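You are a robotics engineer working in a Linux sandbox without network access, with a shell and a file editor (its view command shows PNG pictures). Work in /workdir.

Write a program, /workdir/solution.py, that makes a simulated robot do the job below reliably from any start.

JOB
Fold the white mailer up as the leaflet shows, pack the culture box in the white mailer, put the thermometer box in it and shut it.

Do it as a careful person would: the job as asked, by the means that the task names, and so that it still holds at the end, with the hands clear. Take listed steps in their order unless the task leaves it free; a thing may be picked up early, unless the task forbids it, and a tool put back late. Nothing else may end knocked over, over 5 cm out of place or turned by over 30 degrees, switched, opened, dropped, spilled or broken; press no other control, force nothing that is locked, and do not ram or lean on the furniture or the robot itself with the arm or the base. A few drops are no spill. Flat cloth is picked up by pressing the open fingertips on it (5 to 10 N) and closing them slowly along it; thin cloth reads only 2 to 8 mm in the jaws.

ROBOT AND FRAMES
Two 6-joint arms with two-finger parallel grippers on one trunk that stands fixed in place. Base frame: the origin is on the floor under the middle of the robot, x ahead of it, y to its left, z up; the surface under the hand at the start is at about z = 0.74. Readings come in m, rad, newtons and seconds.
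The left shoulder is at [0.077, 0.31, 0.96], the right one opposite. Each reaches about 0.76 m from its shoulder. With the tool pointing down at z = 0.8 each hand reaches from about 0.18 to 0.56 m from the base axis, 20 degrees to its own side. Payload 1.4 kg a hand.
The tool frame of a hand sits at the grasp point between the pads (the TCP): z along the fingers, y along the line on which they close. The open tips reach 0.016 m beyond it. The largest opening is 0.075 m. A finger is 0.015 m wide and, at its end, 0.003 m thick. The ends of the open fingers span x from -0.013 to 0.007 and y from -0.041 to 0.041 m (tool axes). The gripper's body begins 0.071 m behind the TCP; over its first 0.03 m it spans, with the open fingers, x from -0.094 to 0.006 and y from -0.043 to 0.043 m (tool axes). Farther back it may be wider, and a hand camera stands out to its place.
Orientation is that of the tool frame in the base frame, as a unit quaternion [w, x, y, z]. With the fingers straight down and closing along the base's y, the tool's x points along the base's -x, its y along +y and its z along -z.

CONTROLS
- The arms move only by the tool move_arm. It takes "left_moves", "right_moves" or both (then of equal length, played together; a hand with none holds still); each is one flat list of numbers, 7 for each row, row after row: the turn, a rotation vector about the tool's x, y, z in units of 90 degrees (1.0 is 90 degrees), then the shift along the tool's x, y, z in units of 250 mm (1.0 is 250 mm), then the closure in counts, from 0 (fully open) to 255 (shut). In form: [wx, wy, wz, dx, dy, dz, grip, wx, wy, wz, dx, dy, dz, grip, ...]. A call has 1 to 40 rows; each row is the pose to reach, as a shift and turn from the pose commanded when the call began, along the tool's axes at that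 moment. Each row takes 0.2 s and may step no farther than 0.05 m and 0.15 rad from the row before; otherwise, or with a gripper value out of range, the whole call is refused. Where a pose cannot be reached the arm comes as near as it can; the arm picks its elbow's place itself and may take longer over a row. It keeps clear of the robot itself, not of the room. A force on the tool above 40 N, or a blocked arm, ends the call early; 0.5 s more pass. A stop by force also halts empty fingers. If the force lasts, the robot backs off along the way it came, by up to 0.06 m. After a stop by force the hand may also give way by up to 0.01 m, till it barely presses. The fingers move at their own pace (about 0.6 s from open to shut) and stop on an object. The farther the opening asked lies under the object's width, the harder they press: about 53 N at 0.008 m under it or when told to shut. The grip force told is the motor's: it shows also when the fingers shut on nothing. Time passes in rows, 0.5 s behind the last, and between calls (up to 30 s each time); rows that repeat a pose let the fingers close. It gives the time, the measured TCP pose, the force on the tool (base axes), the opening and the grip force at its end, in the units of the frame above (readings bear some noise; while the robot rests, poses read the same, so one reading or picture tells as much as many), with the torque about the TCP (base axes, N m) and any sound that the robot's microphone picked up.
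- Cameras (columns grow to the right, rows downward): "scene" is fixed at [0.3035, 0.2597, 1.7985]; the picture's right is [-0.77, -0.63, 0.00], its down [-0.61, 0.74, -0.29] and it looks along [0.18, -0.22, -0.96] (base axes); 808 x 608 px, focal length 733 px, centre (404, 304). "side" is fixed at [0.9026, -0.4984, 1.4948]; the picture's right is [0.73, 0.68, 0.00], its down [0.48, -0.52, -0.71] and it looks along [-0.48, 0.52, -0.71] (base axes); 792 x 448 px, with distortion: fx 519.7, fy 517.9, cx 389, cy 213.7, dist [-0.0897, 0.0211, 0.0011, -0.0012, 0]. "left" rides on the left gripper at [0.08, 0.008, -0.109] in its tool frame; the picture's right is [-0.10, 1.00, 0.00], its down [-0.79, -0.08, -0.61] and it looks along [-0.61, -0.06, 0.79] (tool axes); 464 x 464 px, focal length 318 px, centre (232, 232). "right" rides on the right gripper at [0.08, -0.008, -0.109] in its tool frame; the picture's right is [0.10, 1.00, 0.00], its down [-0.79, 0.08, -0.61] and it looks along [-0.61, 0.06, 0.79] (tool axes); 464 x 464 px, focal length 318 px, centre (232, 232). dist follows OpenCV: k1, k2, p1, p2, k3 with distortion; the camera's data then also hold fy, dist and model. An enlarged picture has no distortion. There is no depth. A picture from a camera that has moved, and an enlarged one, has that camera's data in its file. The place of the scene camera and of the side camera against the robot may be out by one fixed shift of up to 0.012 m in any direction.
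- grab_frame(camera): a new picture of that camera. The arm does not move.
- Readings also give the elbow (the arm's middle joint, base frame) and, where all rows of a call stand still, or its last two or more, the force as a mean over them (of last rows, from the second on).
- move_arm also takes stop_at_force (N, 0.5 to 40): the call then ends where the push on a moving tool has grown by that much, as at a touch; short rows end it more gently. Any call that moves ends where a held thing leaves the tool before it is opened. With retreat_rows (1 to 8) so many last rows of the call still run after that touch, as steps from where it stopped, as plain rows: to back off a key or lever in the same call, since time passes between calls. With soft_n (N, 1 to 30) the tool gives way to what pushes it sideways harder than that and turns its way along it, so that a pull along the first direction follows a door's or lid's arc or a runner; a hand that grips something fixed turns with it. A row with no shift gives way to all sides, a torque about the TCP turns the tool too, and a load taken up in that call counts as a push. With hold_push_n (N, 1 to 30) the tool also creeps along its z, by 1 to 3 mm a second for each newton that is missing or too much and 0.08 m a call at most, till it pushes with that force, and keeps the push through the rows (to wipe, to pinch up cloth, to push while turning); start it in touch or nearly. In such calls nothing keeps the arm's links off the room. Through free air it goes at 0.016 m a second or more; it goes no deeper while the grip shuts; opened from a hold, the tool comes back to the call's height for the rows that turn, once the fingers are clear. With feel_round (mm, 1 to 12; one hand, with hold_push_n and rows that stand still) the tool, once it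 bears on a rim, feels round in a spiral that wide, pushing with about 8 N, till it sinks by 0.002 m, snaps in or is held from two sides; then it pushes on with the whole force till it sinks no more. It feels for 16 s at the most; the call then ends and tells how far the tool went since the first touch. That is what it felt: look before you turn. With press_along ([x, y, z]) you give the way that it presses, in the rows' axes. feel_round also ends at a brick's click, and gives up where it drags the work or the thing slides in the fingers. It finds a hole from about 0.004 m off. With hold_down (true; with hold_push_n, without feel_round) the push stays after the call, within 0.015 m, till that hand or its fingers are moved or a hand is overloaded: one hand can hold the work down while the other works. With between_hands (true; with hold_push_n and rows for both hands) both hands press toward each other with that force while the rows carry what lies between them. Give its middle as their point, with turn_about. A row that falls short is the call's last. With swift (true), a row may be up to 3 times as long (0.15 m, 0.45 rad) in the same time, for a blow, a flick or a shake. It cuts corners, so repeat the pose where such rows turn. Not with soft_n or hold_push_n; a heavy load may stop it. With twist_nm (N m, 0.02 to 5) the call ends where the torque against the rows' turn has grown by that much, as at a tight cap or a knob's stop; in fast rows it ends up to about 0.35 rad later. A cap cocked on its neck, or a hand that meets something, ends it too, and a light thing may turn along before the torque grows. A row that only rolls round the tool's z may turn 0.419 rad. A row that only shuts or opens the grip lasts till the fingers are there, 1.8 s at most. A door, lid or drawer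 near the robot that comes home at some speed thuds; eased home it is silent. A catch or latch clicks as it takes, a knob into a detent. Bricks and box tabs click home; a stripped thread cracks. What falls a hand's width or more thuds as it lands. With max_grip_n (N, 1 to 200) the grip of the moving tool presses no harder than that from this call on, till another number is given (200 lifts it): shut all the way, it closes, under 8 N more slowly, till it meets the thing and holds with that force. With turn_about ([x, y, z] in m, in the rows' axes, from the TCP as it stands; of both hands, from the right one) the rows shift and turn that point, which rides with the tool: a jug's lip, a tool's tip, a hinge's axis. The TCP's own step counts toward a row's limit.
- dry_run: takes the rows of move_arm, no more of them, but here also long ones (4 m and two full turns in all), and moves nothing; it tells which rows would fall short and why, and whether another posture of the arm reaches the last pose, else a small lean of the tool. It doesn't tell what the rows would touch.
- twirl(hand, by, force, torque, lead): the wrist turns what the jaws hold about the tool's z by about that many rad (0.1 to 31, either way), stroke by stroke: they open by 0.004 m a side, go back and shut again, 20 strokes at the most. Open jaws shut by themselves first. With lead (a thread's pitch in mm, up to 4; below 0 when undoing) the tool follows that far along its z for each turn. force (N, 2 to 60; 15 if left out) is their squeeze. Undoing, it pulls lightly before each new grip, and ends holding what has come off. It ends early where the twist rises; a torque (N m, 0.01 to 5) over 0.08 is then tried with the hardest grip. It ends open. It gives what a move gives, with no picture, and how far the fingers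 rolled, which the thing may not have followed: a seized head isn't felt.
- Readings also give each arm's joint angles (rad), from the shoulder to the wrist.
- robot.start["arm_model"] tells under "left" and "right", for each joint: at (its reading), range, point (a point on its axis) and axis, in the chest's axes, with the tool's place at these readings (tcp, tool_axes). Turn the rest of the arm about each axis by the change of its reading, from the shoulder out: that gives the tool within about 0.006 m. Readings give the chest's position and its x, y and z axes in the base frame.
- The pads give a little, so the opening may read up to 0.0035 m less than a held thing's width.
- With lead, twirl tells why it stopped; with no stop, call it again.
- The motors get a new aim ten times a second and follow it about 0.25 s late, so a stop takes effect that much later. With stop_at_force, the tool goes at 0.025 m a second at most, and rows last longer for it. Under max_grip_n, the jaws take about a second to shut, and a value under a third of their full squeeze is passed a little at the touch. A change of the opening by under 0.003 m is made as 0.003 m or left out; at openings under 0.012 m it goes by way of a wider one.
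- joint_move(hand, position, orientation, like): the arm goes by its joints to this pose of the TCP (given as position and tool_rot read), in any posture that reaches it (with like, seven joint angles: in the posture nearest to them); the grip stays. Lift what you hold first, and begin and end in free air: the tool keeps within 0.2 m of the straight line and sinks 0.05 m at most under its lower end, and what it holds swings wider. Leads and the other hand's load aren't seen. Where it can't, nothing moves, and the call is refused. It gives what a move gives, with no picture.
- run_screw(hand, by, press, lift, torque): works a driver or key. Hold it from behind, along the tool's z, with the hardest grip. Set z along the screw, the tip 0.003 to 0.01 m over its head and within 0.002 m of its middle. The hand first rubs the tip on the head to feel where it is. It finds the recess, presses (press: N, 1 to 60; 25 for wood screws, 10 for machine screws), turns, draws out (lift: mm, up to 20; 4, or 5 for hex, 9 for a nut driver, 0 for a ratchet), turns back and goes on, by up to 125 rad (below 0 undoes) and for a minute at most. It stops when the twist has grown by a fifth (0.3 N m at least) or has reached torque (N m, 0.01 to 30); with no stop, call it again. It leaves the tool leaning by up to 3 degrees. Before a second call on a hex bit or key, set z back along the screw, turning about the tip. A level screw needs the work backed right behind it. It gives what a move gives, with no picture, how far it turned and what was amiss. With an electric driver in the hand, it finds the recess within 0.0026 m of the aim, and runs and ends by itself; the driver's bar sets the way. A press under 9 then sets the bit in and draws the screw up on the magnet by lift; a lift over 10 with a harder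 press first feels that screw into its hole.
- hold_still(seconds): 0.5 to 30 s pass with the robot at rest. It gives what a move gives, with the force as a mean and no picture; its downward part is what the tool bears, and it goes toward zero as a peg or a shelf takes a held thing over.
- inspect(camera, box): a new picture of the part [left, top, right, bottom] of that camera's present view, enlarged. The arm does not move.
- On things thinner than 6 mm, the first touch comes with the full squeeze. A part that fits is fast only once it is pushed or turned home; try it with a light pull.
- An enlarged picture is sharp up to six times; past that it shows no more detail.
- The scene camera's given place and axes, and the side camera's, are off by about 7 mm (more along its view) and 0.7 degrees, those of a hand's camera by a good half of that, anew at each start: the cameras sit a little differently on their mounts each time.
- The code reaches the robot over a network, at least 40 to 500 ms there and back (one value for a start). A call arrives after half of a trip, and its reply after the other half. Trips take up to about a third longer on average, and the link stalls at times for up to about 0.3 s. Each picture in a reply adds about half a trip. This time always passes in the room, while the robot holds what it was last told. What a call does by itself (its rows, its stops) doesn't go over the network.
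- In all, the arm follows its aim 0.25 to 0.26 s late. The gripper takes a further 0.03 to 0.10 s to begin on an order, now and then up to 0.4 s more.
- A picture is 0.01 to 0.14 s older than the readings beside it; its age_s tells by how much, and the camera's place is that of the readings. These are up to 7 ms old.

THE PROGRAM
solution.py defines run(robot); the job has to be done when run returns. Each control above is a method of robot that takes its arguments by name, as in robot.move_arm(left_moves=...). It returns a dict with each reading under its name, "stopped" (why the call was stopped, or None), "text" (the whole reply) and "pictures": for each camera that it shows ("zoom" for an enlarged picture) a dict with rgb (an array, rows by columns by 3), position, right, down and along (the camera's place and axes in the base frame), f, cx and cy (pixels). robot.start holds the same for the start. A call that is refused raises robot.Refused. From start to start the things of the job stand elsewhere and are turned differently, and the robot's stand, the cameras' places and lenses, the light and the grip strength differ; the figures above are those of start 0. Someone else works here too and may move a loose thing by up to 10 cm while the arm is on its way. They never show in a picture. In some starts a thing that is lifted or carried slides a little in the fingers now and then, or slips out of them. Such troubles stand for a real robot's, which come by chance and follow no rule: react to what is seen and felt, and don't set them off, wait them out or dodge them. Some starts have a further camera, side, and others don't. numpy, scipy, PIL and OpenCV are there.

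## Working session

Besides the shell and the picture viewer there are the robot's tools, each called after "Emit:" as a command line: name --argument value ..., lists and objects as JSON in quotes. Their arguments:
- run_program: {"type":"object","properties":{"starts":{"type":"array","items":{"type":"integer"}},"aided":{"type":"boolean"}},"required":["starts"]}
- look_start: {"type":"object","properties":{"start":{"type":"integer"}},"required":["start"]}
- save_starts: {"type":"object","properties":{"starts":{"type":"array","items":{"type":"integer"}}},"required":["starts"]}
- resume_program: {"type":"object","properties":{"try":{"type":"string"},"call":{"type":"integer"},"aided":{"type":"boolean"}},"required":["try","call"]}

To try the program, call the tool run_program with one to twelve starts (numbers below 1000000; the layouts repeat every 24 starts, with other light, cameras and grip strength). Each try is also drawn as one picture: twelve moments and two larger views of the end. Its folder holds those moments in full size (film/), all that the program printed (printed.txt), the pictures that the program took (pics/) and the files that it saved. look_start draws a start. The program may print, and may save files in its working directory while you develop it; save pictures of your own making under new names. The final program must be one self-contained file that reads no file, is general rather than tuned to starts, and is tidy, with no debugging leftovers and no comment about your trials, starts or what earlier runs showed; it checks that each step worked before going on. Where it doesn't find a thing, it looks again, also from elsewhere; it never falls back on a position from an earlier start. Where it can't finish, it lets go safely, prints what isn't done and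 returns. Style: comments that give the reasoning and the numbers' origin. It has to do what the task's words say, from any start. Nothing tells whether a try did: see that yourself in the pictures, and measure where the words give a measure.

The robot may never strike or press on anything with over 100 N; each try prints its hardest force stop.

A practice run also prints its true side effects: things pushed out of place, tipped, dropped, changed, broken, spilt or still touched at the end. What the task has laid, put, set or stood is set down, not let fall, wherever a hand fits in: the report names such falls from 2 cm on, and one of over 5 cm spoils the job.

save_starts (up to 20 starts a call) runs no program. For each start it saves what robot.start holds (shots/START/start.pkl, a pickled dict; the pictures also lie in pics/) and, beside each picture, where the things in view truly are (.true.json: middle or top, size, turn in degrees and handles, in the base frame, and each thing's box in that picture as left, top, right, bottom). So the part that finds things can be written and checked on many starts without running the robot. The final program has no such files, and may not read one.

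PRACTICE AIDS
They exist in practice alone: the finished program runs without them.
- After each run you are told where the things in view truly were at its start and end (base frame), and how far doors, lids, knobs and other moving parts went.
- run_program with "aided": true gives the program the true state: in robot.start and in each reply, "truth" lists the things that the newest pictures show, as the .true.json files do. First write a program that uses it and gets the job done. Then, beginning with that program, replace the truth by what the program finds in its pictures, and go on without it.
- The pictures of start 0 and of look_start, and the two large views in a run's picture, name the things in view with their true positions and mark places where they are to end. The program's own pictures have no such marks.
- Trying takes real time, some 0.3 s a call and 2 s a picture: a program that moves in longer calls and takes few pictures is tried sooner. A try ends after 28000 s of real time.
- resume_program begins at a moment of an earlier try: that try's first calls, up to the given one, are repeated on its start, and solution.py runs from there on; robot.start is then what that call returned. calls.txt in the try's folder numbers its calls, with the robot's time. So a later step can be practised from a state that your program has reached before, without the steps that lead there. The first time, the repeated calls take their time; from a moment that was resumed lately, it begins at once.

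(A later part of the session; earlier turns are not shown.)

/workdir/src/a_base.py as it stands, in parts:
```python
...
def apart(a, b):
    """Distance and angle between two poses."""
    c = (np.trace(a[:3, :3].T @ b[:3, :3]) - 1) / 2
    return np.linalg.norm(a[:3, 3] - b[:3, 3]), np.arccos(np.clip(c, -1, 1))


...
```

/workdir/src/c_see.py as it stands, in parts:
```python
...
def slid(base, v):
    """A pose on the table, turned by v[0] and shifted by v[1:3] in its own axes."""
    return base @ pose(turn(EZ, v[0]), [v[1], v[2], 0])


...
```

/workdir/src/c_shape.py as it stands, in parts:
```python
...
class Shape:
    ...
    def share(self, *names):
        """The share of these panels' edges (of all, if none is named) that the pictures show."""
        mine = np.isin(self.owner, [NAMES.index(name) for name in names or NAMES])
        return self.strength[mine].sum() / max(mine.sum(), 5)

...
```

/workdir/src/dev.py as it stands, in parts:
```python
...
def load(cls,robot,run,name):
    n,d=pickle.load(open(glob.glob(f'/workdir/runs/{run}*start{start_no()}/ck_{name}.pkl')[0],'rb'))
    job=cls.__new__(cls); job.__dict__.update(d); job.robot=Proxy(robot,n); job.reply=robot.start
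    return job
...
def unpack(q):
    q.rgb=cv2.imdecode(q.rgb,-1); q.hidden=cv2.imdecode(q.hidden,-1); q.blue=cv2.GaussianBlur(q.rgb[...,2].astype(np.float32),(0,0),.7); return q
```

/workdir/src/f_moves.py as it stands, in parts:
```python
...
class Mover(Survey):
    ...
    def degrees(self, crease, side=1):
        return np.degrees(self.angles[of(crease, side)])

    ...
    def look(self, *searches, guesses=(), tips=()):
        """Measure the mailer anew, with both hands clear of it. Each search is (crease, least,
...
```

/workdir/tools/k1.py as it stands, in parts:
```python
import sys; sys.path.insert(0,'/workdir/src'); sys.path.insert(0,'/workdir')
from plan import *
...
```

```bash
cd /workdir; cat src/h_lid.py src/i_plan.py src/k_push.py
```

```text
from g_fold import *


class Closer(Folder):
    """Steps 6 and 7 of the leaflet."""

    def on_tuck(self, first, last, force, off=3):
        """The right hand's shut fingers behind the tuck, 43 mm from its crease, from one angle to another."""
        # A third of the push goes towards the free edge, or the fingertip would creep into the crease.
        return self.arc(1, "tuck", ["tuck"], [(angle, (-8, 288 - angle / 45, -off), (31, 13, -94), 0, (0, force / 3, force))
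                                              for angle in (first, last)])

    def tuck_felt(self):
        """The cameras see the tuck edge-on or white on white, so the fingertip has to tell its angle."""
        _, y, z = self.tip_at("right") - apply(panel_poses(np.eye(4), self.angles)["lid"], PANELS["tuck"][1])
        if not 0.024 < np.hypot(y, z) < 0.061:
            # Along the crease the way is free, on whichever side of the tuck the finger has got.
            self.resume("right")
            self.go("right", self.arms["right"].goal.shifted(0.15 * self.base[:3, 0]))
            raise Trouble("the finger has slipped on the tuck")
        return np.degrees(np.arctan2(-y, z))

    def fold_tuck(self):
        """The left hand clamps lid and back wall at their crease; the right one bends the tuck."""
        around, clamp = self.at(-1, (77, 56, 101), (73, 0, -90), 44), self.at(-1, (77, 61.5, 101), (73, 0, -90))
        self.travel(-1, self.backed(around, 90))
        self.arrive("left", around, step=0.016)
        self.go("left", clamp, rest=3)
        need(0.0005 < self.arms["left"].opening < 0.012 or self.fake, "the left hand has missed the lid")
        self.base = self.base @ pose(None, (self.tip_at("left")[1] - FRONT_Y) * EY)
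        self.expect("back", 1, 90, FIRM)
        self.expect("lid", 1, 0)
        angle = self.degrees("tuck")
        start, *_, touch = self.on_tuck(angle - 22, angle, 0, 6)
        self.travel(1, start.shifted(self.base[:3, :3] @ (0.14, 0, 0.01)))
        self.go("right", start, touch, step=0.02, rest=0)
        # The crease takes about 0.27 N m, or 6.3 N, and the arm's friction some newtons more. The aim keeps
        # just ahead of the fingertip, so that the push stays square, and the push follows the headway made.
        felt, force = angle, 6.5
        for _ in range(24):
            last, angle = angle, np.clip(felt + 14, angle, 118)
            aims = self.on_tuck(last, angle, force)[1:]
            held = clamp.pushing(3.2 * np.cos(np.radians(angle)) * self.base[:3, 1])
            self.follow(right=through(self.arms["right"].goal, aims), left=through(self.arms["left"].goal, [held]))
            before, felt = felt, self.tuck_felt()
            self.expect("tuck", 1, SET * (felt - 13))
            if felt > 107:
                break
            force = np.clip(force + 0.14 * (9 - felt + before), 6.5 - felt / 50, 12)
        self.rep("right", "tuck %.0f" % felt)
        aims = self.on_tuck(angle, 0.75 * angle, 1.5)[1:] + self.on_tuck(0.7 * angle, 0.45 * angle, 0, 8)
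        self.follow(0, right=through(self.arms["right"].goal, aims, 0.016), left=[clamp])
        if felt > 100:
            self.expect("tuck", 1, SET * (felt + 6), FIRM)
        self.leave(1, 20)
        self.go("left", around, rest=1)
        self.leave(-1, 90)

    def fold_wing(self, side):
        """One finger pushes a wing in; then the hand pinches it flat against the lid."""
        hand, posture = HAND_AT[side], (70, 0, -90)
        self.hold_front(-side)
        rest = self.degrees("wing", side)
        keys = [(rest - 22, (130, 164, -3), posture, 75, 0), (rest, (129, 164, -3), posture, 75, 1.5)] + onward(
            [(60, (127, 164, -2), posture, 75, 3.5), (100, (126, 164, -1), posture, 60, 4),
             (125, (123, 164, 0), posture, 34, 2), (150, (120, 164, 0), posture, 21, 0)], rest)
        aims = self.arc(side, "wing", ["wing"], keys, 1)
        self.travel(side, self.backed(aims[0], 50))
        self.go(hand, aims[0])
        self.sweep(side, aims, 2)
        self.go(hand, self.at(side, (66, 58, 104), posture), rest=3)
        keys = [(172, (120, 164, 0), posture, 9, 0), (125, (123, 164, 0), posture, 40, 0),
                (95, (126, 164, -2), posture, 56, 0), (70, (126, 164, -12), posture, 62, 0)]
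        self.go(hand, *self.arc(side, "wing", ["wing"], keys, 1), step=0.016, rest=0)
        self.expect("wing", side, 90)
        self.leave(side, 40)
        self.leave_front(-side)

    def over_corner(self, lid, along, tuck=None, down=0, bend=0, push=0, lift=0, tilt=0, gap=75):
        """The right hand's rear fingertip on the lid, along mm from its hinge, and the front one
        on the tuck, down mm from its crease; without tuck, the fingers are open. push and bend
        are the two tips' forces, square to the board."""
        angles = {**self.angles, "lid": np.radians(lid), **({"tuck": np.radians(tuck)} if tuck else {})}
        poses = panel_poses(np.eye(4), angles)
        rear = 1000 * apply(poses["lid"], np.array([-5, 124.5 + along, -lift]) / 1000)
        span = turn(EX, np.radians(tilt)) @ (-1.044 * gap * EY)
        if tuck:
            span = 1000 * apply(poses["tuck"], np.array([-5, 244.1 + down, 0]) / 1000) - rear
        posture = turn(EX, np.arctan2(-span[2], -span[1])) @ attitude(1, 27, 0, -90)
        force = push * poses["lid"][:3, 2] + bend * poses["tuck"][:3, 2]
        aim = self.at(1, rear, posture, np.linalg.norm(span) / 1.044, -1, force)
        aim.angles, aim.axes = angles, self.base[:3, :3] @ poses["lid"][:3, :3]
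        return aim

    def seen_through(self, shape, lid):
        """The share of a lid that stood ajar at these degrees where the hands' cameras see the table instead."""
        pts = np.stack(np.meshgrid(np.linspace(-0.085, 0.085, 35), np.linspace(0.15, 0.24, 19), [0]), -1).reshape(-1, 3)
        pts = apply(panel_poses(self.base, {**self.angles, "lid": np.radians(lid)})["lid"], pts)
        wood = []
        for hand, pic in zip(HANDS, shape.pics[1:]):
            uv = pic.project(pts)
            telling = pic.usable(uv) & np.isinf(board_depth(pic, self.panels(), uv))
            wood += list(wooden(pic, self.white[hand], uv[None])[0, telling])
        return np.sum(wood) / max(len(wood), 20)

    def shut_lid(self):
        """The tuck clears the front wall only when bent past square, so the right hand pinches
        it round the lid's edge till it is inside. The left hand holds the mailer down."""
        brace = self.at(-1, (101, -3, 67), (29, 0, 35))
        self.travel(-1, self.backed(brace, 50))
        self.arrive("left", self.backed(brace, 8))
        self.go("left", brace, brace.pushing(self.base[:3, :3] @ (3.5, 0, -24)), step=0.008)
        # Pushed by the lid, the back wall comes forward as far as its ears let it.
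        self.expect("back", 1, 91, FIRM)
        lid, tuck = min(self.degrees("lid"), 40), self.degrees("tuck")
        # From 94 mm up the lid, the tuck's edge is as far off as the fingers open, and would jam between them.
        start = self.over_corner(lid, 106, lift=10 - max(lid, 0) / 10, tilt=min(0, 20 - lid) * 0.7)
        self.travel(1, self.backed(start, 70))
        self.go("right", start)
        self.sweep(1, [self.over_corner(a, 105, push=min(2.4, 0.12 * (a - lid)), tilt=min(0, 20 - a) * 0.7)
                       for a in np.linspace(lid, 40, int((40 - lid) / 8) + 1)], 2)
        self.go("right", self.over_corner(39, 94, push=1, tilt=-16), step=0.008)
        self.arms["right"].grip_limit = 14
        self.sweep(1, [self.over_corner(*key) for key in [
            (40, 94, tuck - 12, 38, 0, 1.5), (40, 92, tuck, 38, 0.5, 1), (40, 90, max(tuck, 82), 38, 2, 0.2),
            (41, 88, max(tuck, 95), 38, 3.2, 0.4), (42, 86, 106, 38, 4.2, 1), (46, 86, 114, 37, 5, 1.8),
            (53, 86, 114, 37, 5, 2.2), (59, 86, 114, 36, 5, 2.4), (64, 86, 113, 35, 5, 2.4), (69, 87, 110, 33, 4.8, 2.4),
            (73, 88, 107, 31, 4.4, 2.6)]], 3)
        self.peek("tuck in")
        self.arms["right"].grip_limit = 200
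        self.expect("tuck", 1, 96)
        # The front finger has to rise as it opens, to pass over the front wall.
        self.sweep(1, [self.over_corner(74, 89, push=3, tilt=28, gap=41)] + [
            self.over_corner(a, along, push=push) for a, along, push in [(75, 92, 3), (80, 97, 3.5), (85, 100, 4), (90, 102, 5)]], 4)
        self.go("right", self.over_corner(90, 102, push=10))
        self.rep("right", "pressed")
        self.go("right", self.over_corner(90, 102), self.over_corner(90, 102, lift=25), step=0.006)
        self.expect("lid", 1, 90)
        self.expect("tuck", 1, 90)
        self.leave(1, 40)
        self.leave(-1, 40)
from h_lid import *

# ------------------------------------------------ pushing the blank into place
# The flat blank cannot be gripped, and a finger pressed on it slips; so it is pushed by its edges.
# It slides slowly, so a push f at r from its centroid moves it along f and turns it by r x f / RHO^2.
# Poses on the table are complex numbers here: a place and a heading of length 1.
CENTROID, RHO = 0.07j, 0.17
TRAVELS = np.array([3, 6, 10, 15, 22, 32, 45, 62, 82, 105, 130, 160, 195]) / 1000
# A fingertip is about 5 mm in radius, and is set down this far off the edge.
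TIP_RADIUS, RUN_UP = 0.005, 0.012
SHOULDERS = {hand: 0.06 + 0.3j * SIDE[hand] for hand in HANDS}


def flat(pts):
    return pts[..., 0] + 1j * pts[..., 1]


def on_table(z):
    return np.stack([np.real(z), np.imag(z), np.full(np.shape(z), TABLE)], -1)


def make_pushes():
    """All pushes, in the frame of the blank before them: where the fingertip is set down and, for
    each of TRAVELS, the blank's place and heading, and the tip's place and way."""
    # Straight pieces of the outline with room for a finger: (x, y in mm, outward normal in degrees).
    edges = [(28, -124.7, -90), (75, -124.7, -90), (118, -121.5, -87), (157.9, -92, 0), (190, -58, -87), (220, -56.6, -87),
             (238, -32.4, 0), (234.9, 0, 0), (238, 32.4, 0), (220, 56.6, 87), (190, 58, 87), (157.9, 92, 0),
             (139, 166.5, -32), (146.5, 199, 0), (125, 226.8, 70), (87.6, 266, 0), (45, 302, 90)]
    edges += [(-x, y, 180 - a) for x, y, a in edges]
    # Friction on the edge holds up to 26 degrees off its normal; half of that is left for errors.
    x, y, a, slant = np.array([(*edge, slant) for edge in edges for slant in (-13, 0, 13)]).T[..., None]
    normal = np.exp(1j * np.radians(a))
    touch, force = (x + 1j * y) / 1000, -normal * np.exp(1j * np.radians(slant))
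    spin = (np.conj(touch - CENTROID) * force).imag / RHO ** 2 + 1e-6
    way = force + 1j * spin * (touch - CENTROID)
    heading = np.exp(1j * spin * TRAVELS / np.abs(way))
    place = (CENTROID + 1j * force / spin) * (1 - heading)
    tip = touch + TIP_RADIUS * normal
    return tip + RUN_UP * normal, place, heading, place + heading * tip, heading * way / np.abs(way)


PUSH_START, PUSH_PLACE, PUSH_HEADING, PUSH_TIP, PUSH_WAY = make_pushes()
SPARSE_RIM = flat(blank_outline(0.045)[0])
SPARSE_RIM = SPARSE_RIM[(np.abs(SPARSE_RIM.real) > 0.135) | (np.abs(SPARSE_RIM.imag - 0.06) > 0.16)]


def in_place(place, heading, goal, slack=1.0):
    """Whether the mailer lies where the folds have room: within 11 mm along x, 22 mm across and 5 degrees."""
    off = place - goal
    return np.max(np.abs([off.real / 0.011, off.imag / 0.022, np.angle(1j * heading) / 0.087]), 0) < slack


def plan_pushes(table, room, barred, place, heading, goal, width=120):
    """Beam search for the fewest pushes that bring the blank to goal with its lid straight ahead.
    room is the map of distances to obstacles, and barred are places where a push has gone wrong.
    Each push is (hand, number, travel's number, place, heading)."""
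    def clearance(places, headings):
        rim = places[..., None] + headings[..., None] * SPARSE_RIM
        # The robot's stand begins behind x = 0.08.
        return np.minimum(table.read(room, on_table(rim)), rim.real - 0.08).min(-1)

    wanted = min(0.025, *clearance(np.array([place, goal]), np.array([heading, -1j]))) - 0.003
    places, headings, plans, nearest = np.array([place]), np.array([heading]), [[]], (np.inf, [])
    for _ in range(7):
        p, h = places[:, None, None], headings[:, None, None]
        tips, ways = p + h * np.concatenate([PUSH_START, PUSH_TIP], 1), h * np.concatenate([PUSH_WAY[:, :1], PUSH_WAY], 1)
        pts = on_table(tips)
        free = (table.read(table.inset, pts) > 0.015) & (table.read(room, pts) > 0.04) & (tips.real > 0.225)
        for spot in barred:
            free &= np.abs(tips - spot) > 0.02
        radii = []
        for shoulder in SHOULDERS.values():
            # Far out the fingers have to slant outwards; pushed that way, their tip would dig in.
            r = np.abs(tips - shoulder)
            outwards = (ways * np.conj(tips - shoulder)).real / r
            radii.append(np.maximum.accumulate(np.where((r > 0.19) & (r < np.where(outwards > 0.3, 0.47, 0.57)), r, np.inf), 2))
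        free = np.logical_and.accumulate(free & np.isfinite(np.min(radii, 0)), 2)[..., 1:]
        after, turned = p + h * PUSH_PLACE, h * PUSH_HEADING
        free[free] = (clearance(after[free], turned[free]) > wanted) & (
            table.read(table.inset, on_table(after[free] + turned[free] * CENTROID)) > 0.07)
        found = np.argwhere(np.logical_and.accumulate(free, 2))
        if not len(found):
            break
        after, turned = after[tuple(found.T)], turned[tuple(found.T)]
        off, angle = after - goal + CENTROID * (turned + 1j), np.angle(1j * turned)
        distance = np.hypot(np.abs(off), 1.3 * RHO * angle)
        # Of poses that are much alike only the best goes on, so that detours get their turn.
        grain = 2.0 ** np.round(np.log2(0.004 + distance / 8))
        cells = np.round(np.c_[off.real, off.imag, RHO * angle] / grain[:, None]) @ [1, 1e3, 1e6] + grain
        order = np.argsort(distance)
        order = order[np.sort(np.unique(cells[order], return_index=True)[1])[:width]]
        plans = [plans[i] + [(HANDS[int(radii[1][i, k, j + 1] < radii[0][i, k, j + 1])], k, j, places[i], headings[i])]
                 for i, k, j in found[order]]
        places, headings = after[order], turned[order]
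        done = np.flatnonzero(in_place(places, headings, goal, 0.45))
        if len(done):
            return plans[done[0]]
        nearest = min(nearest, (distance.min() + 0.003 * len(plans[0]), plans[0]), key=lambda c: c[0])
    return nearest[1]
from j_pack import *


# With the floor's middle here, the front folds clear the trunk and the far ones are within reach.
BEST_X = 0.385


def squared(x):
    """The mailer's pose straight before the robot."""
    return pose(turn(EZ, -np.pi / 2), on_table(x))


class Arranger(Packer):
    """Lays the work out: the blank square before the robot with its lid away from it, the boxes beside it."""

    def __init__(self, robot):
        super().__init__(robot)
        self.goal, self.barred = None, []

    def map_table(self):
        views = [(self.scene_picture(), self.white["scene"])]
        for hand, name in zip(HANDS, SIZES):
            views.append((self.overview(hand), self.white[hand]))
            if not self.spot(name, views[-1][0], hand):
                self.find_box(name, hand)
            self.park(*HANDS)
        self.table = Table(views, panel_corners(self.base, {}) + [corners_of(*box) for box in self.boxes.items()])
        # While the lid lies flat, the leaflet may keep the blank short of its best place.
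        self.goal = max([0.345] + [x for x in BEST_X - np.arange(0, 0.04, 0.005)
                                   if self.table.read(self.table.room, on_table(x - 1j * SPARSE_RIM)).min() > 0.017])

    def laid_out(self, slack=1.0):
        return in_place(flat(self.base[:3, 3]), flat(self.base[:3, 0]), self.goal, slack)

    def pushes(self, boxes):
        """Pushes that keep clear of the leaflet and of these boxes."""
        room = self.table.distances(1 - self.table.drawn([corners_of(name, self.boxes[name]) for name in boxes]))
        return plan_pushes(self.table, np.minimum(room, self.table.room), self.barred,
                           flat(self.base[:3, 3]), flat(self.base[:3, 0]), self.goal)

    def swept(self):
        """Points that the blank's rim passes on the shortest way to its place."""
        pts = [self.goal - 1j * SPARSE_RIM]
        for _, k, j, place, heading in [] if self.laid_out() else self.pushes([]):
            pts.append((place + heading * (PUSH_PLACE[k, :j + 1, None] + PUSH_HEADING[k, :j + 1, None] * SPARSE_RIM)).ravel())
        return np.concatenate(pts)

    def suits(self, name, t, swept, spare):
        """Whether a box at t would be out of the way, and could be packed from there, with spare (m) left over."""
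        hand = self.hand_for(name)
        rim = flat(apply(t, box_corners(np.linspace(-0.5, 0.5, 5), (-0.5, 0.5), (0,)) * SIZES[name]))
        end = self.beside(name, SIDE_OF[hand], 0, squared(BEST_X))
        # While they fold, the hands come down to the boxes' height 0.28 m to the side, and 0.36 m at the side flaps.
        clear = not len(swept) or (np.abs(rim[:, None] - swept).min() > 0.04 + spare and np.all(
            np.abs(rim.imag) - spare > np.where(np.abs(rim.real - BEST_X) < 0.065 + spare, 0.37, 0.295)))
        return (clear and self.table.read(self.table.inset, on_table(rim)).min() > 0.014 + spare
                and self.best_grip(name, hand, t, end, PACKING_GRIPS[name])[0] > 0.07 + 6 * spare)

    def better_place(self, name, swept):
        """The nearest place that suits a box; None if it lies at one, or if there is none."""
        hand, box = self.hand_for(name), self.boxes[name]
        if self.suits(name, box, swept, 0):
            return None
        # The camera is to face the robot there, more or less.
        spots = [pose(turn(EZ, np.pi + SIDE[hand] * yaw), [x, y * SIDE[hand], box[2, 3]])
                 for x in np.arange(0.26, 0.53, 0.02) for y in np.arange(0.34, 0.52, 0.02) for yaw in (-0.5, 0, 0.5, 1)]
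        spots.sort(key=lambda t: apart(t, box)[0] - 0.5 * abs(t[1, 3]))
        return next((t for spare in (0.013, 0.005) for t in spots if self.suits(name, t, swept, spare)), None)

    def push_blank(self):
        """Plan the pushes anew and make the first of them."""
        plan = self.pushes(self.boxes)
        need(plan, "there is no room to push the blank")
        hand, k, j, place, heading = plan[0]
        arm = self.arms[hand]
        aims = self.poking(hand, on_table(place + heading * np.r_[PUSH_START[k], PUSH_TIP[k, :j + 1]]))
        self.barred.append(flat(aims[0].tip()))
        self.follow(0, **{hand: self.flight(hand, aims[0].shifted(0.05 * EZ))})
        self.arrive(hand, aims[0].shifted(0.008 * EZ), step=0.016)
        # The edge is 3 mm high, so the tip slides on the table, with 3 N; its drag is made up for as it shows.
        self.go(hand, aims[0], aims[0].pushing(-3 * EZ), step=0.003)
        path, drag = through(aims[0], aims[1:], 0.01), 2.5
        steps = [(b, unit(b.tip() - a.tip())) for a, b in zip([aims[0]] + path, path)]

        def slide(part):
            self.follow(**{hand: [aim.pushing(drag * way - 3 * EZ) for aim, way in part]})
            return np.clip(drag + 0.5 * arm.shortfall() @ part[-1][1], 0, 5)

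        for i in range(0, len(steps), 6):
            drag = slide(steps[i:i + 6])
        for _ in range(2):
            if arm.miss() @ steps[-1][1] > 0.004:
                drag = slide(steps[-1:])
        self.resume(hand)
        self.go(hand, arm.goal.shifted(0.05 * EZ - 0.008 * steps[-1][1]), step=0.02, rest=0)
        self.barred.pop()
        self.park(hand)
        self.expected = (place + heading * PUSH_PLACE[k, j], heading * PUSH_HEADING[k, j], len(plan), hand, k, TRAVELS[j])

    def drag_mailer(self):
        """Once the front wall is up, it is the handle by which the mailer is brought back to its place."""
        side = 1 if self.base[1, 3] < 0 else -1
        self.hold_front(side, 0)
        start, aims = self.base, []
        for s in np.linspace(0, 1, 9):
            self.base = blend(start, squared(self.goal), s)
            aims.append(self.on_front(side))
        self.boxes.update({name: self.base @ inv(start) @ self.boxes[name] for name in self.packed})
        self.go(HAND_AT[side], *aims, step=0.008, rest=2)
        self.leave_front(side)
```

```bash
cd /workdir; cat src/j_pack.py
```

```text
from i_plan import *

# ---------------------------------------------------------------- the boxes
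# A grip is (degrees by which the hand leans towards its camera, m from the box's middle to the tips).
# In the mailer the hand has to lean by 25 degrees, for the fingers' backs to clear the walls; the
# long box is held a little off its middle, where the fingers come down beside the culture box.
PACKING_GRIPS = {CULTURE: [(25, 0.0)], THERMOMETER: [(25, 0.013)]}
# On the open table any lean will do that keeps the camera and the fingers' backs off it.
FREE_GRIPS = [(lean, 0.0) for lean in (25, 10, 38, -5, -20)]
# The boxes are light cartons; this holds them and leaves no dent.
BOX_GRIP = 14
# The side wall is 67 mm high; the rest is for a box that sags in the fingers.
OVER_WALL = 92


def grip_on(name, lean, along):
    """The tool's pose in the frame of a box: camera towards its +x, fingertips 5 mm above its underside."""
    r = frame(turn(EY, np.radians(lean)) @ -EZ, EX)
    return pose(r, [along, 0, 0.005 - SIZES[name][2] / 2] - TIP_Z * r[:, 2])


# Points all over the open hand, on the lines between the corners of its pieces.
HAND_POINTS = np.concatenate([np.linspace(part[i], part[k], 12) for part in hand_parts(OPEN) for i in range(8) for k in range(i)])


def heading_of(t):
    return np.arctan2(t[1, 0], t[0, 0])


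class Packer(Closer):
    """Finds the two boxes, moves them about, and packs them."""

    def __init__(self, robot):
        super().__init__(robot)
        self.boxes, self.packed, self.astray = {}, [], []
        self.table = self.grip = None

    def spot(self, name, pic, camera):
        """Note where a picture shows a box, if it shows over half of its outline."""
        t, length, share = seek_box(tinted(pic, name, self.white[camera]), name, self.panels())
        found = share > 0.8 and length > 1.1 * SIZES[name][:2].sum() and 0.1 < t[0, 3] < 0.85 and abs(t[1, 3]) < 0.7
        self.trace_box(name, pic, camera, t, length, share)
        if found:
            self.boxes[name] = t
        return found

    def hand_for(self, name):
        return "left" if self.boxes[name][1, 3] > self.base[1, 3] else "right"

    def find_box(self, name, first):
        """Look for a box from above, with the hand named first and then the other, and with the scene camera."""
        for hand in (first, OTHER[first]):
            for x, y in ((0.28, 0.33), (0.42, 0.36), (0.26, 0.47), (0.3, 0.17)):
                if self.spot(name, self.overview(hand, x, y), hand):
                    return
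            self.park(hand)
            if self.spot(name, self.scene_picture(), "scene"):
                return
        raise Trouble("the %s is not to be seen" % name)

    def in_mailer(self, name):
        return np.all(np.abs(apply(inv(self.base), self.boxes[name][:3, 3])[:2]) < (SIDE_X, FRONT_Y))

    def fouls(self, t):
        """Whether the open hand at t would come within 5 mm of a panel that stands up."""
        pts = apply(inv(self.base) @ t, HAND_POINTS)
        return any(np.all((pts > corners.min(0) - 0.005) & (pts < corners.max(0) + 0.005), 1).any()
                   for corners in panel_corners(np.eye(4), self.angles) if corners[:, 2].max() > 0.02)

    def carried(self, hand, grip, start, end):
        """The best way for a box from one pose on the table to another, held just clear of the
        table and turning either way round: the arm's least ease on it, and the box's poses."""
        ways, change = [], wrap(heading_of(end) - heading_of(start))
        for angle in (change, change - np.sign(change) * 2 * np.pi):
            n = int(max(abs(angle) / 0.25, apart(start, end)[0] / 0.05)) + 1
            way = [pose(turn(EZ, s * angle) @ start[:3, :3], start[:3, 3] + s * (end - start)[:3, 3] + 0.012 * EZ)
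                   for s in np.linspace(0, 1, n + 1)]
            ease = min(0.25, *(self.arms[hand].ease(t @ grip) for t in [start, end] + way))
            ways.append((ease - 0.01 * abs(angle), way))
        return max(ways, key=lambda way: way[0])

    def best_grip(self, name, hand, start, end, grips):
        """The easiest way to take a box that gets it from start to end: the ease, the grip, and the
        box's pose, which may be either way round."""
        options = []
        for grip in (grip_on(name, *numbers) for numbers in grips):
            for t in (start, slid(start, [np.pi, 0, 0])):
                fouls = self.fouls(t @ grip) or self.fouls(pose(None, 0.06 * EZ) @ t @ grip)
                options.append((self.carried(hand, grip, t, end)[0] - fouls, grip, t))
        return max(options, key=lambda option: option[0])

    def poking(self, hand, points):
        """Aims with the lowest corner of the shut fingers at these points, as upright as the arm
        reaches with ease, and rolled or leant so that the hand clears the trunk."""
        arm = self.arms[hand]

        def steepest(point, roll):
            for pitch in range(0, 71, 2):
                t = aimed(hand, point, pitch, 0, roll)
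                if arm.motor_angles(t)[1] > 0.13:
                    break
            for _ in range(7):
                if arm.trunk_gap(t) < 0.03:
                    t = about(point, EY, 0.05) @ t
            return Aim(t, 0).shifted((point[2] - apply(t, hand_parts(0)[0])[:, 2].min()) * EZ)

        # Slanted, the fingertip lies lower with its narrow side along the slant.
        slanted = np.abs(flat(points) - SHOULDERS[hand]).max() > 0.43
        return max(([steepest(point, roll) for point in points] for roll in [0, -45, 45, -90, 90][::-1 if slanted else 1]),
                   key=lambda aims: min(0.1, *(arm.ease(aim.t) for aim in aims)))

    def nudge(self, name, hand):
        """Push a box that no grip reaches towards the middle of the arm's reach."""
        t = self.boxes[name]
        wanted = on_table(SHOULDERS[hand] + 0.34 + 0.05j * SIDE[hand]) - t[:3, 3]
        # Pushed on a long side, a box keeps its course better.
        ways = [(axis, sign * t[:3, axis]) for axis in (0, 1) for sign in (1, -1)]
        for axis, way in sorted(ways, key=lambda w: -(0.7, 1)[w[0]] * wanted @ w[1]):
            behind = on_table(flat(t[:3, 3])) - way * (SIZES[name][axis] / 2 + 0.026) + 0.006 * EZ
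            aims = self.poking(hand, behind + np.linspace(0, 0.11, 4)[:, None] * way)
            if self.table.read(self.table.inset, t[:3, 3] + 0.09 * way) > 0.03 and not any(
                    self.fouls(aim.t) for aim in aims + [aims[0].shifted(0.06 * EZ)]):
                break
        else:
            raise Trouble("the %s can neither be gripped nor pushed" % name)
        self.follow(0, **{hand: self.flight(hand, aims[0].shifted(0.06 * EZ))})
        self.arrive(hand, aims[0])
        self.go(hand, *aims[1:], step=0.008)
        self.go(hand, aims[-1].shifted(0.06 * EZ - 0.01 * way), step=0.02, rest=0)

    def pick(self, name, hand, end, grips):
        """Grip a box so that it can be carried to end. Returns its pose as it was gripped."""
        arm, width = self.arms[hand], SIZES[name][1]
        for _ in range(6):
            ease, self.grip, t = self.best_grip(name, hand, self.boxes[name], end, grips)
            if ease < 0.02:
                need(grips is FREE_GRIPS, "the %s cannot be packed from where it lies" % name)
                self.nudge(name, hand)
                self.find_box(name, hand)
                continue
            aim = Aim(t @ self.grip, min(OPEN, width + 0.026))
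            self.follow(4, **{hand: self.flight(hand, aim.shifted(0.06 * EZ))})
            # The box may have been moved since it was seen.
            if not self.spot(name, self.hand_picture(hand), hand):
                self.go(hand, aim.shifted(0.12 * EZ), step=0.02, rest=0)
                self.find_box(name, hand)
                continue
            seen = min((slid(self.boxes[name], [flip, 0, 0]) for flip in (0, np.pi)), key=lambda s: apart(s, t)[1])
            if apart(seen, t)[0] > 0.015 or apart(seen, t)[1] > 0.15:
                continue
            aim = Aim(seen @ self.grip, aim.gap)
            self.arrive(hand, aim.shifted(0.02 * EZ))
            self.arrive(hand, aim, step=0.007)
            need(arm.miss()[2] > -0.007, "a finger has come down on the %s" % name)
            arm.grip_limit = BOX_GRIP
            self.go(hand, Aim(aim.t, 0), rest=6)
            self.rep(hand, "gripped")
            need(abs(1.044 * arm.opening - width) < 0.006 or self.fake, "the %s is not between the fingers" % name)
            arm.carrying, arm.way_back = True, []
            return seen
        raise Trouble("the %s cannot be gripped where it lies" % name)

    def sits_well(self, name, hand):
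        """Whether a box is still in the fingers as it was gripped, or else has slid down or tilted."""
        arm = self.arms[hand]
        need(abs(1.044 * arm.opening - SIZES[name][1]) < 0.008, "the %s has slipped out" % name)
        pic, nominal = self.hand_picture(hand), arm.true_pose() @ inv(self.grip)
        t, length, share = fit_box([filled(tinted(pic, name, self.white[hand]))], name, nominal, self.panels(), HELD)
        self.trace_box(name, pic, "held", t, length, share, nominal)
        slide = apply(inv(t), arm.tip()) - apply(inv(nominal), arm.tip())
        well = share > 0.8 and abs(slide[0]) < 0.012 and slide[2] < 0.0065 and apart(t, nominal)[1] < 0.13
        if well:
            self.grip = pose(None, slide[0] * EX) @ self.grip
        return well

    def box_aim(self, name, t, tipped=0.0):
        """The aim that puts a box at t, or tipped to the mailer's front by some degrees with its lowest corner at that height."""
        box = about(t[:3, 3], self.base[:3, 0], np.radians(tipped)) @ t
        box[2, 3] += corners_of(name, t)[:, 2].min() - corners_of(name, box)[:, 2].min()
        return Aim(box @ self.grip, 0)

    def carry(self, name, hand, end, grips):
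        """Take a box to a pose just above end."""
        start = self.pick(name, hand, end, grips)
        aims = [self.box_aim(name, t) for t in self.carried(hand, self.grip, start, end)[1]]
        self.go(hand, aims[0], step=0.005, rest=0)
        self.go(hand, *aims, step=0.016, rest=2)

    def set_down(self, name, hand, aim, room):
        """Lower a box till it stands, and open by room (m) on each side."""
        arm = self.arms[hand]
        self.go(hand, aim, aim.pushing(-2 * EZ), step=0.008, rest=2)
        self.rep(hand, "set down")
        need(arm.miss()[2] > -0.02, "the %s has come down on something" % name)
        arm.carrying = False
        self.go(hand, Aim(aim.t, arm.opening + 2 * room), rest=2)
        arm.grip_limit = 200

    def put_on_table(self, name, hand, t):
        self.set_down(name, hand, self.box_aim(name, t), 0.01)
        self.go(hand, self.arms[hand].goal.shifted(0.06 * EZ), step=0.016, rest=0)
        self.boxes[name] = t

    def move_box(self, name, end):
        hand = self.hand_for(name)
        self.carry(name, hand, end, FREE_GRIPS)
        self.put_on_table(name, hand, end)

    def berth(self, name, side, x, y, z, base=None):
        """A box's pose in the mailer's frame, from its underside's middle (mm), for the hand of this side."""
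        place = np.array([side * x, y, z]) / 1000 + SIZES[name][2] / 2 * EZ
        return (self.base if base is None else base) @ pose(turn(EZ, (1 - side) * np.pi / 2), place)

    def beside(self, name, side, z=0, base=None):
        """Where a box is brought before it is lifted over the side wall."""
        return self.berth(name, side, 135 + 500 * SIZES[name][0], -12, z, base)

    def hoist(self, name, hand):
        """Bring a box up beside the wall. One that has slid in the fingers is set down and gripped anew."""
        side = SIDE_OF[hand]
        for _ in range(4):
            self.carry(name, hand, self.beside(name, side), PACKING_GRIPS[name])
            if self.sits_well(name, hand):
                self.go(hand, self.box_aim(name, self.beside(name, side, OVER_WALL)), step=0.016, rest=2)
                if self.sits_well(name, hand):
                    return
            self.put_on_table(name, hand, self.beside(name, side))
        raise Trouble("the %s keeps sliding in the fingers" % name)

    def pack(self, name):
        """The culture box goes to the back of the floor and the thermometer box before it."""
        hand = self.hand_for(name)
        side, arm = SIDE_OF[hand], self.arms[hand]
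        # The way down, as (x, y, z in mm, degrees tipped). The farther back a box goes, the
        # more the hand has to lean to the front, to keep its wrist off the upright lid.
        if name == CULTURE:
            way = [(29, -5, OVER_WALL, 6), (29, -5, 80, 8), (29, 19, 26, 20), (29, 27, 3, 22)]
        else:
            y = np.clip(1000 * apply(inv(self.base), corners_of(CULTURE, self.boxes[CULTURE]))[:, 1].min() - 20, -23, -17)
            way = [(6, -20, OVER_WALL, 2), (6, y - 3, 26, 3), (6, y - 2, 16, 3), (6, y + 1, 3, 3.5)]

        def aims():
            return [self.box_aim(name, self.berth(name, side, *key[:3]), key[3]) for key in way]

        self.hoist(name, hand)
        arm.way_back = [arm.goal, self.box_aim(name, self.beside(name, side, 14))]
        # The mailer may be moved at any time, so the box goes down only right after a look from over it.
        for _ in range(4):
            self.look()
            if np.linalg.norm(arm.goal.tip() - aims()[0].tip()) < 0.012:
                break
            need(min(arm.ease(aim.t) for aim in aims()) > 0, "the mailer has got out of reach")
            self.go(hand, aims()[0], step=0.016, rest=2)
        arm.way_back.insert(0, aims()[0])
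        self.go(hand, *aims()[:-1], rest=2)
        need(np.linalg.norm(arm.miss()) < 0.012, "the %s is held up on its way in" % name)
        self.arrive(hand, aims()[-2])
        self.set_down(name, hand, aims()[-1], 0.003)
        self.go(hand, self.backed(arm.goal, 78), step=0.012, rest=0)
        self.travel(side, self.aside(side, arm.goal), self.ready(side))

    def peer_in(self, name, hand):
        """Whether a hand's camera sees a box from over its side wall."""
        side = SIDE_OF[hand]
        self.travel(side, self.at(side, (60, -25, 130), (22, 30, -90), 75))
        self.go(hand, self.arms[hand].goal, rest=2)
        found = self.spot(name, self.hand_picture(hand), hand)
        self.travel(side, self.ready(side))
        return found

    def look_for(self, name):
        """Find the mailer again, and a box: in it first, and else on the table. Notes whether it is packed."""
        hand = self.hand_for(name)
        self.look()
        # The nearer side wall hides part of a box from the hand that packed it.
        if not (self.peer_in(name, OTHER[hand]) or self.peer_in(name, hand)):
            self.find_box(name, hand)
            for side in HAND_AT:
                self.travel(side, self.ready(side))
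        if self.in_mailer(name):
            self.packed.append(name)

    def look_inside(self):
        """Note the boxes that lie where a wing comes down, 89 mm from the middle, and on which side."""
        self.look()
        self.astray = []
        for name in SIZES:
            for _ in range(2):
                side = 1 if apply(inv(self.base), self.boxes[name][:3, 3])[0] > 0 else -1
                need(self.peer_in(name, HAND_AT[-side]) or self.peer_in(name, HAND_AT[side]), "the %s is not to be seen" % name)
                # Seen from the far side, a box's end reads about 3 mm too far out.
                if (side * apply(inv(self.base), corners_of(name, self.boxes[name]))[:, 0]).max() > 0.089:
                    self.astray.append((name, side))
                if side * apply(inv(self.base), self.boxes[name][:3, 3])[0] > -0.01:
                    break

    def draw_in(self, name, side):
        """No finger fits between a box and the side wall, so one drags it by its top, while the other hand backs the mailer."""
        hand, along = HAND_AT[side], -side * self.base[:3, 0]
        stop = self.at(-side, (111, 0, 14), (50, 6, -90))
        self.travel(-side, self.backed(stop, 50))
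        self.arrive(OTHER[hand], stop)
        y = 1000 * apply(inv(self.base), corners_of(name, self.boxes[name]))[:, 1].min() + 14
        start, end = (self.at(side, (x, y, 21), (29, 36 + 0.7 * y, -90)) for x in (45, 27))
        self.travel(side, self.backed(start, 80))
        self.arrive(hand, self.backed(start, 8))
        self.go(hand, start, start.pushing(-5 * EZ), step=0.006)
        self.go(hand, end.pushing(2.5 * along - 5 * EZ), step=0.004, rest=2)
        self.go(hand, end, step=0.006)
        self.leave(side, 80)
        self.leave(-side, 50)
```

```bash
cd /workdir; cat src/dev.py; ls runs/105_start258 | head -80 | tr '\n' ' '; df -h /workdir | tail -1; du -sh runs
```

```text
"""Development harness: counts calls, checkpoints, truth logging, labelled snapshots."""
import pickle, os, glob, re, numpy as np, cv2
np.set_printoptions(precision=1,suppress=True,linewidth=200)
class Proxy:
    def __init__(s,robot,n=0): s._r=robot; s.n=n; s.start=robot.start; s.Refused=robot.Refused; s.last=robot.start; s.npic=0; s.recent=[]
    def __getattr__(s,k):
        f=getattr(s._r,k)
        def call(**a):
            s.n+=1; r=f(**a); s.last=r; s.recent=s.recent[-3:]+[r]
            if r.get('stopped'): print('call',s.n,'STOPPED',r['stopped'].replace('; the commanded pose is now the measured one','')[11:])
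            extra=[l for l in r['text'].split('\n') if not re.match(r'(t:|stops so far|stopped in|(left|right) joints allow|(left|right)_[a-z_ ]+:|chest|taken|[\d.]+ times)',l)]
            if extra: print('call',s.n,'TEXT',extra)
            return r
        return call
def save(job,name,quiet=False):
    r=job.robot; d={k:v for k,v in job.__dict__.items() if k not in('robot','reply')}
    pickle.dump((r.n,d),open(f'ck_{name}.pkl','wb')); quiet or print('checkpoint',name,'call',r.n,'t',job.reply['t'])
def load(cls,robot,run,name):
    n,d=pickle.load(open(glob.glob(f'/workdir/runs/{run}*start{start_no()}/ck_{name}.pkl')[0],'rb'))
    job=cls.__new__(cls); job.__dict__.update(d); job.robot=Proxy(robot,n); job.reply=robot.start
    return job
def truth(job):
    return {t['name'].replace('white mailer','').strip():t for t in job.robot.last.get('truth',[]) or []}
def angles(job,label=''):
    T=truth(job); m=T.get('')
    print(label,'|',(m['centre'],m['yaw'],m['tilt']) if m else None,' '.join(f"{''.join(w[0] for w in n.split())+('k' if n=='tuck flap' else '')}={t['now']:.0f}" for n,t in sorted(T.items()) if 'now' in t and abs(t['now'])>0.6))
def snap(job,label,centre=None,r=0.2,cams=('side',)):
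    from c_see import Picture, apply, box_corners
    c=job.base[:3,3]+[0,0,0.04] if centre is None else np.array(centre)
    for cam in cams:
        if cam in('left','right'): im=job.robot.grab_frame(camera=cam)['pictures'][cam]['rgb']
        else:
            if cam=='side': d=pickle.load(open(f"/workdir/shots/{job.start_no}/start.pkl",'rb'))['pictures']['side']; p=Picture(d)
            else: p=job.scene
            u=p.project(c); k=r*p.f/np.linalg.norm(p.pose[:3,3]-c); h,w=p.hidden.shape
            b=[max(0,u[0]-k),max(0,u[1]-k*h/w),min(w,u[0]+k),min(h,u[1]+k*h/w)]
            im=job.robot.inspect(camera=cam,box=[int(v) for v in b])['pictures']['zoom']['rgb']
        im=im[...,::-1].copy(); cv2.putText(im,label,(8,30),0,1,(0,255,255),2)
        job.robot.npic+=1; cv2.imwrite(f'snap_{job.robot.npic:03d}.jpg',im)
    angles(job,label)
def start_no(): return int(re.search(r'start(\d+)',os.getcwd()).group(1))
def pack(p):
    import copy; q=copy.copy(p); q.rgb=cv2.imencode('.png',p.rgb)[1]; q.hidden=cv2.imencode('.png',p.hidden)[1]; q.blue=None; return q
def unpack(q):
    q.rgb=cv2.imdecode(q.rgb,-1); q.hidden=cv2.imdecode(q.hidden,-1); q.blue=cv2.GaussianBlur(q.rgb[...,2].astype(np.float32),(0,0),.7); return q
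box_001.jpg box_002.jpg box_003.jpg box_004.jpg box_018.jpg box_019.jpg box_020.jpg box_024.jpg box_025.jpg box_026.jpg box_027.jpg box_031.jpg box_033.jpg box_034.jpg calls.txt ck_L10.pkl ck_L11.pkl ck_L12.pkl ck_L13.pkl ck_L14.pkl ck_L15.pkl ck_L16.pkl ck_L17.pkl ck_L21.pkl ck_L22.pkl ck_L23.pkl ck_L28.pkl ck_L29.pkl ck_L30.pkl ck_L32.pkl ck_L35.pkl ck_L36.pkl ck_L37.pkl ck_L38.pkl ck_L5.pkl ck_L6.pkl ck_L7.pkl ck_L8.pkl ck_L9.pkl ck_cult.pkl ck_ears.pkl ck_flaps.pkl ck_laid.pkl ck_shut.pkl ck_sides.pkl ck_survey.pkl ck_therm.pkl ck_walls.pkl film film.png full_005.pkl full_006.pkl full_007.pkl full_008.pkl full_009.pkl full_010.pkl full_011.pkl full_012.pkl full_013.pkl full_014.pkl full_015.pkl full_016.pkl full_017.pkl full_021.pkl full_022.pkl full_023.pkl full_028.pkl full_029.pkl full_030.pkl full_032.pkl full_035.pkl full_036.pkl full_037.pkl full_038.pkl look_005.jpg look_005.pkl look_006.jpg look_006.pkl look_007.jpg look_007.pkl /dev/vda        252G  8.6G   73G  11% /
7.0G	runs
```

```bash
cd /workdir; cat > /tmp/r1.py <<'E'
import sys; sys.path.insert(0,'/workdir/src')
from l_job import *
import dev,pickle,glob,time
rng=np.random.default_rng(int(sys.argv[2]) if sys.argv[2:] else 0)
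class T(Mover):
    def __init__(s): s.arms={}
    def pictures(s,base): return s.pics
    def scene_picture(s,*a): s.refound=True; return s.full
for run in sys.argv[1].split(','):
  for f in sorted(glob.glob(f'/workdir/runs/{run}/full_*.pkl')):
    full,base,angles=pickle.load(open(f,'rb')); label,pics,b0,A0,G0,searches,kw,TA=pickle.load(open(f.replace('full_','look_'),'rb'))
    full=dev.unpack(full); pics=[dev.unpack(p) for p in pics]; out=[]
    for d in (0.015,0.04,0.1):
        a=rng.uniform(0,6.28); yaw=np.radians(rng.uniform(-1,1)*d*300)
        t=T(); t.full,t.pics,t.angles,t.give=full,pics,dict(A0),dict(G0); t.base=slid(base,[yaw,d*np.cos(a),d*np.sin(a)]); t.refound=False
        t0=time.process_time()
        try:
            sh=t.look(*searches,**kw); e=apart(t.base,base); da=max(abs(t.angles[k]-angles[k]) for k in angles)
            out.append(f"{'R' if t.refound else ' '} {sh.share():.2f} {e[0]*1000:3.0f}mm {np.degrees(e[1]):.1f} da {np.degrees(da):3.0f} {time.process_time()-t0:.0f}s"+(' BAD' if e[0]>.003 or da>.12 else '    '))
        except Trouble as x: out.append('TROUBLE')
    print(run[4:],f[-7:-4],label[:16].ljust(16),' | '.join(out),flush=True)
E
OMP_NUM_THREADS=1 OPENBLAS_NUM_THREADS=1 timeout 560 python /tmp/r1.py 105_start258
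```

```text
start258 005 push_into_place7   0.99   0mm 0.0 da   0 0s     | R 0.99   0mm 0.0 da   0 0s     | R 0.99   0mm 0.0 da   0 0s    
start258 006 raise_front43      0.99   0mm 0.0 da   0 0s     | R 0.99   0mm 0.0 da   0 1s     | R 0.99   0mm 0.0 da   0 1s    
start258 007 <lambda>94         0.98   0mm 0.0 da   0 1s     | R 0.98   0mm 0.0 da   0 2s     | R 0.98   0mm 0.0 da   0 2s    
start258 008 lift_lid80         0.98   0mm 0.0 da   0 0s     |   0.98   0mm 0.0 da   0 0s     | R 0.98   0mm 0.0 da   0 1s    
start258 009 <lambda>96         0.97   0mm 0.0 da   0 1s     |   0.93   0mm 0.0 da  23 1s BAD | R 0.97   0mm 0.0 da   0 2s    
start258 010 <lambda>98         0.96   0mm 0.0 da   0 2s     |   0.92   0mm 0.0 da  24 2s BAD | R 0.96   0mm 0.0 da   0 4s    
start258 011 <lambda>105        0.97   0mm 0.0 da   0 2s     |   0.97   0mm 0.0 da   0 2s     | R 0.97   0mm 0.0 da   0 3s    
start258 012 <lambda>105        0.94   0mm 0.0 da   0 2s     | R 0.94   0mm 0.0 da   0 3s     | R 0.94   0mm 0.0 da   0 3s    
start258 013 fold_side180       0.95   0mm 0.0 da   0 1s     | R 0.95   0mm 0.0 da   0 2s     | R 0.95   0mm 0.0 da   0 2s    
start258 014 look_at_side171    0.87   0mm 0.0 da   4 1s     | R 0.87   0mm 0.0 da   0 2s     | R 0.87   0mm 0.0 da   0 2s    
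start258 015 look_at_side171    0.87   0mm 0.0 da   0 0s     | R 0.87   0mm 0.0 da   0 1s     | R 0.87   0mm 0.0 da   0 1s    
start258 016 fold_side180       0.87   0mm 0.0 da   0 1s     | R 0.88   0mm 0.0 da   0 1s     | R 0.88   0mm 0.0 da   0 1s    
start258 017 look_at_side171    0.84   0mm 0.0 da   1 0s     | R 0.84   0mm 0.0 da   0 1s     | R 0.84   0mm 0.0 da   0 1s    
start258 021 pack249            0.77   1mm 0.1 da   0 0s     | R 0.77   0mm 0.0 da   0 1s     | R 0.77   0mm 0.0 da   0 1s    
start258 022 pack249            0.71   2mm 0.1 da   0 0s     | R 0.73   0mm 0.0 da   0 1s     | TROUBLE
start258 023 look_for274        0.83   0mm 0.0 da   0 0s     | R 0.83   0mm 0.0 da   0 1s     | R 0.83   0mm 0.0 da   0 1s    
start258 028 pack249            0.80   0mm 0.0 da   0 0s     | R 0.80   0mm 0.0 da   0 1s     | R 0.80   0mm 0.0 da   0 1s    
start258 029 pack249            0.79   0mm 0.0 da   1 0s     | R 0.79   0mm 0.0 da   0 1s     | TROUBLE
start258 030 look_for274        0.80   0mm 0.1 da   0 0s     | R 0.80   0mm 0.0 da   0 1s     | R 0.80   0mm 0.0 da   0 1s    
start258 032 look_inside285     0.80   0mm 0.0 da   0 0s     | R 0.80   0mm 0.0 da   0 1s     | R 0.80   0mm 0.0 da   0 1s    
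start258 035 attempt43        R 0.75   0mm 0.0 da   0 0s     | R 0.75   0mm 0.0 da   0 0s     | R 0.67   2mm 0.7 da   2 0s    
start258 036 <lambda>126        0.76   0mm 0.0 da   0 0s     | R 0.76   0mm 0.0 da   0 1s     | R 0.76   0mm 0.0 da   0 1s    
start258 037 <lambda>126        0.74   0mm 0.0 da   0 0s     | R 0.74   0mm 0.0 da   0 1s     | R 0.74   0mm 0.0 da   0 1s    
start258 038 look_at_lid130     0.82  12mm 0.1 da   0 1s BAD | R 0.86   3mm 0.1 da   1 2s     | R 0.86   3mm 0.1 da   1 2s    
```

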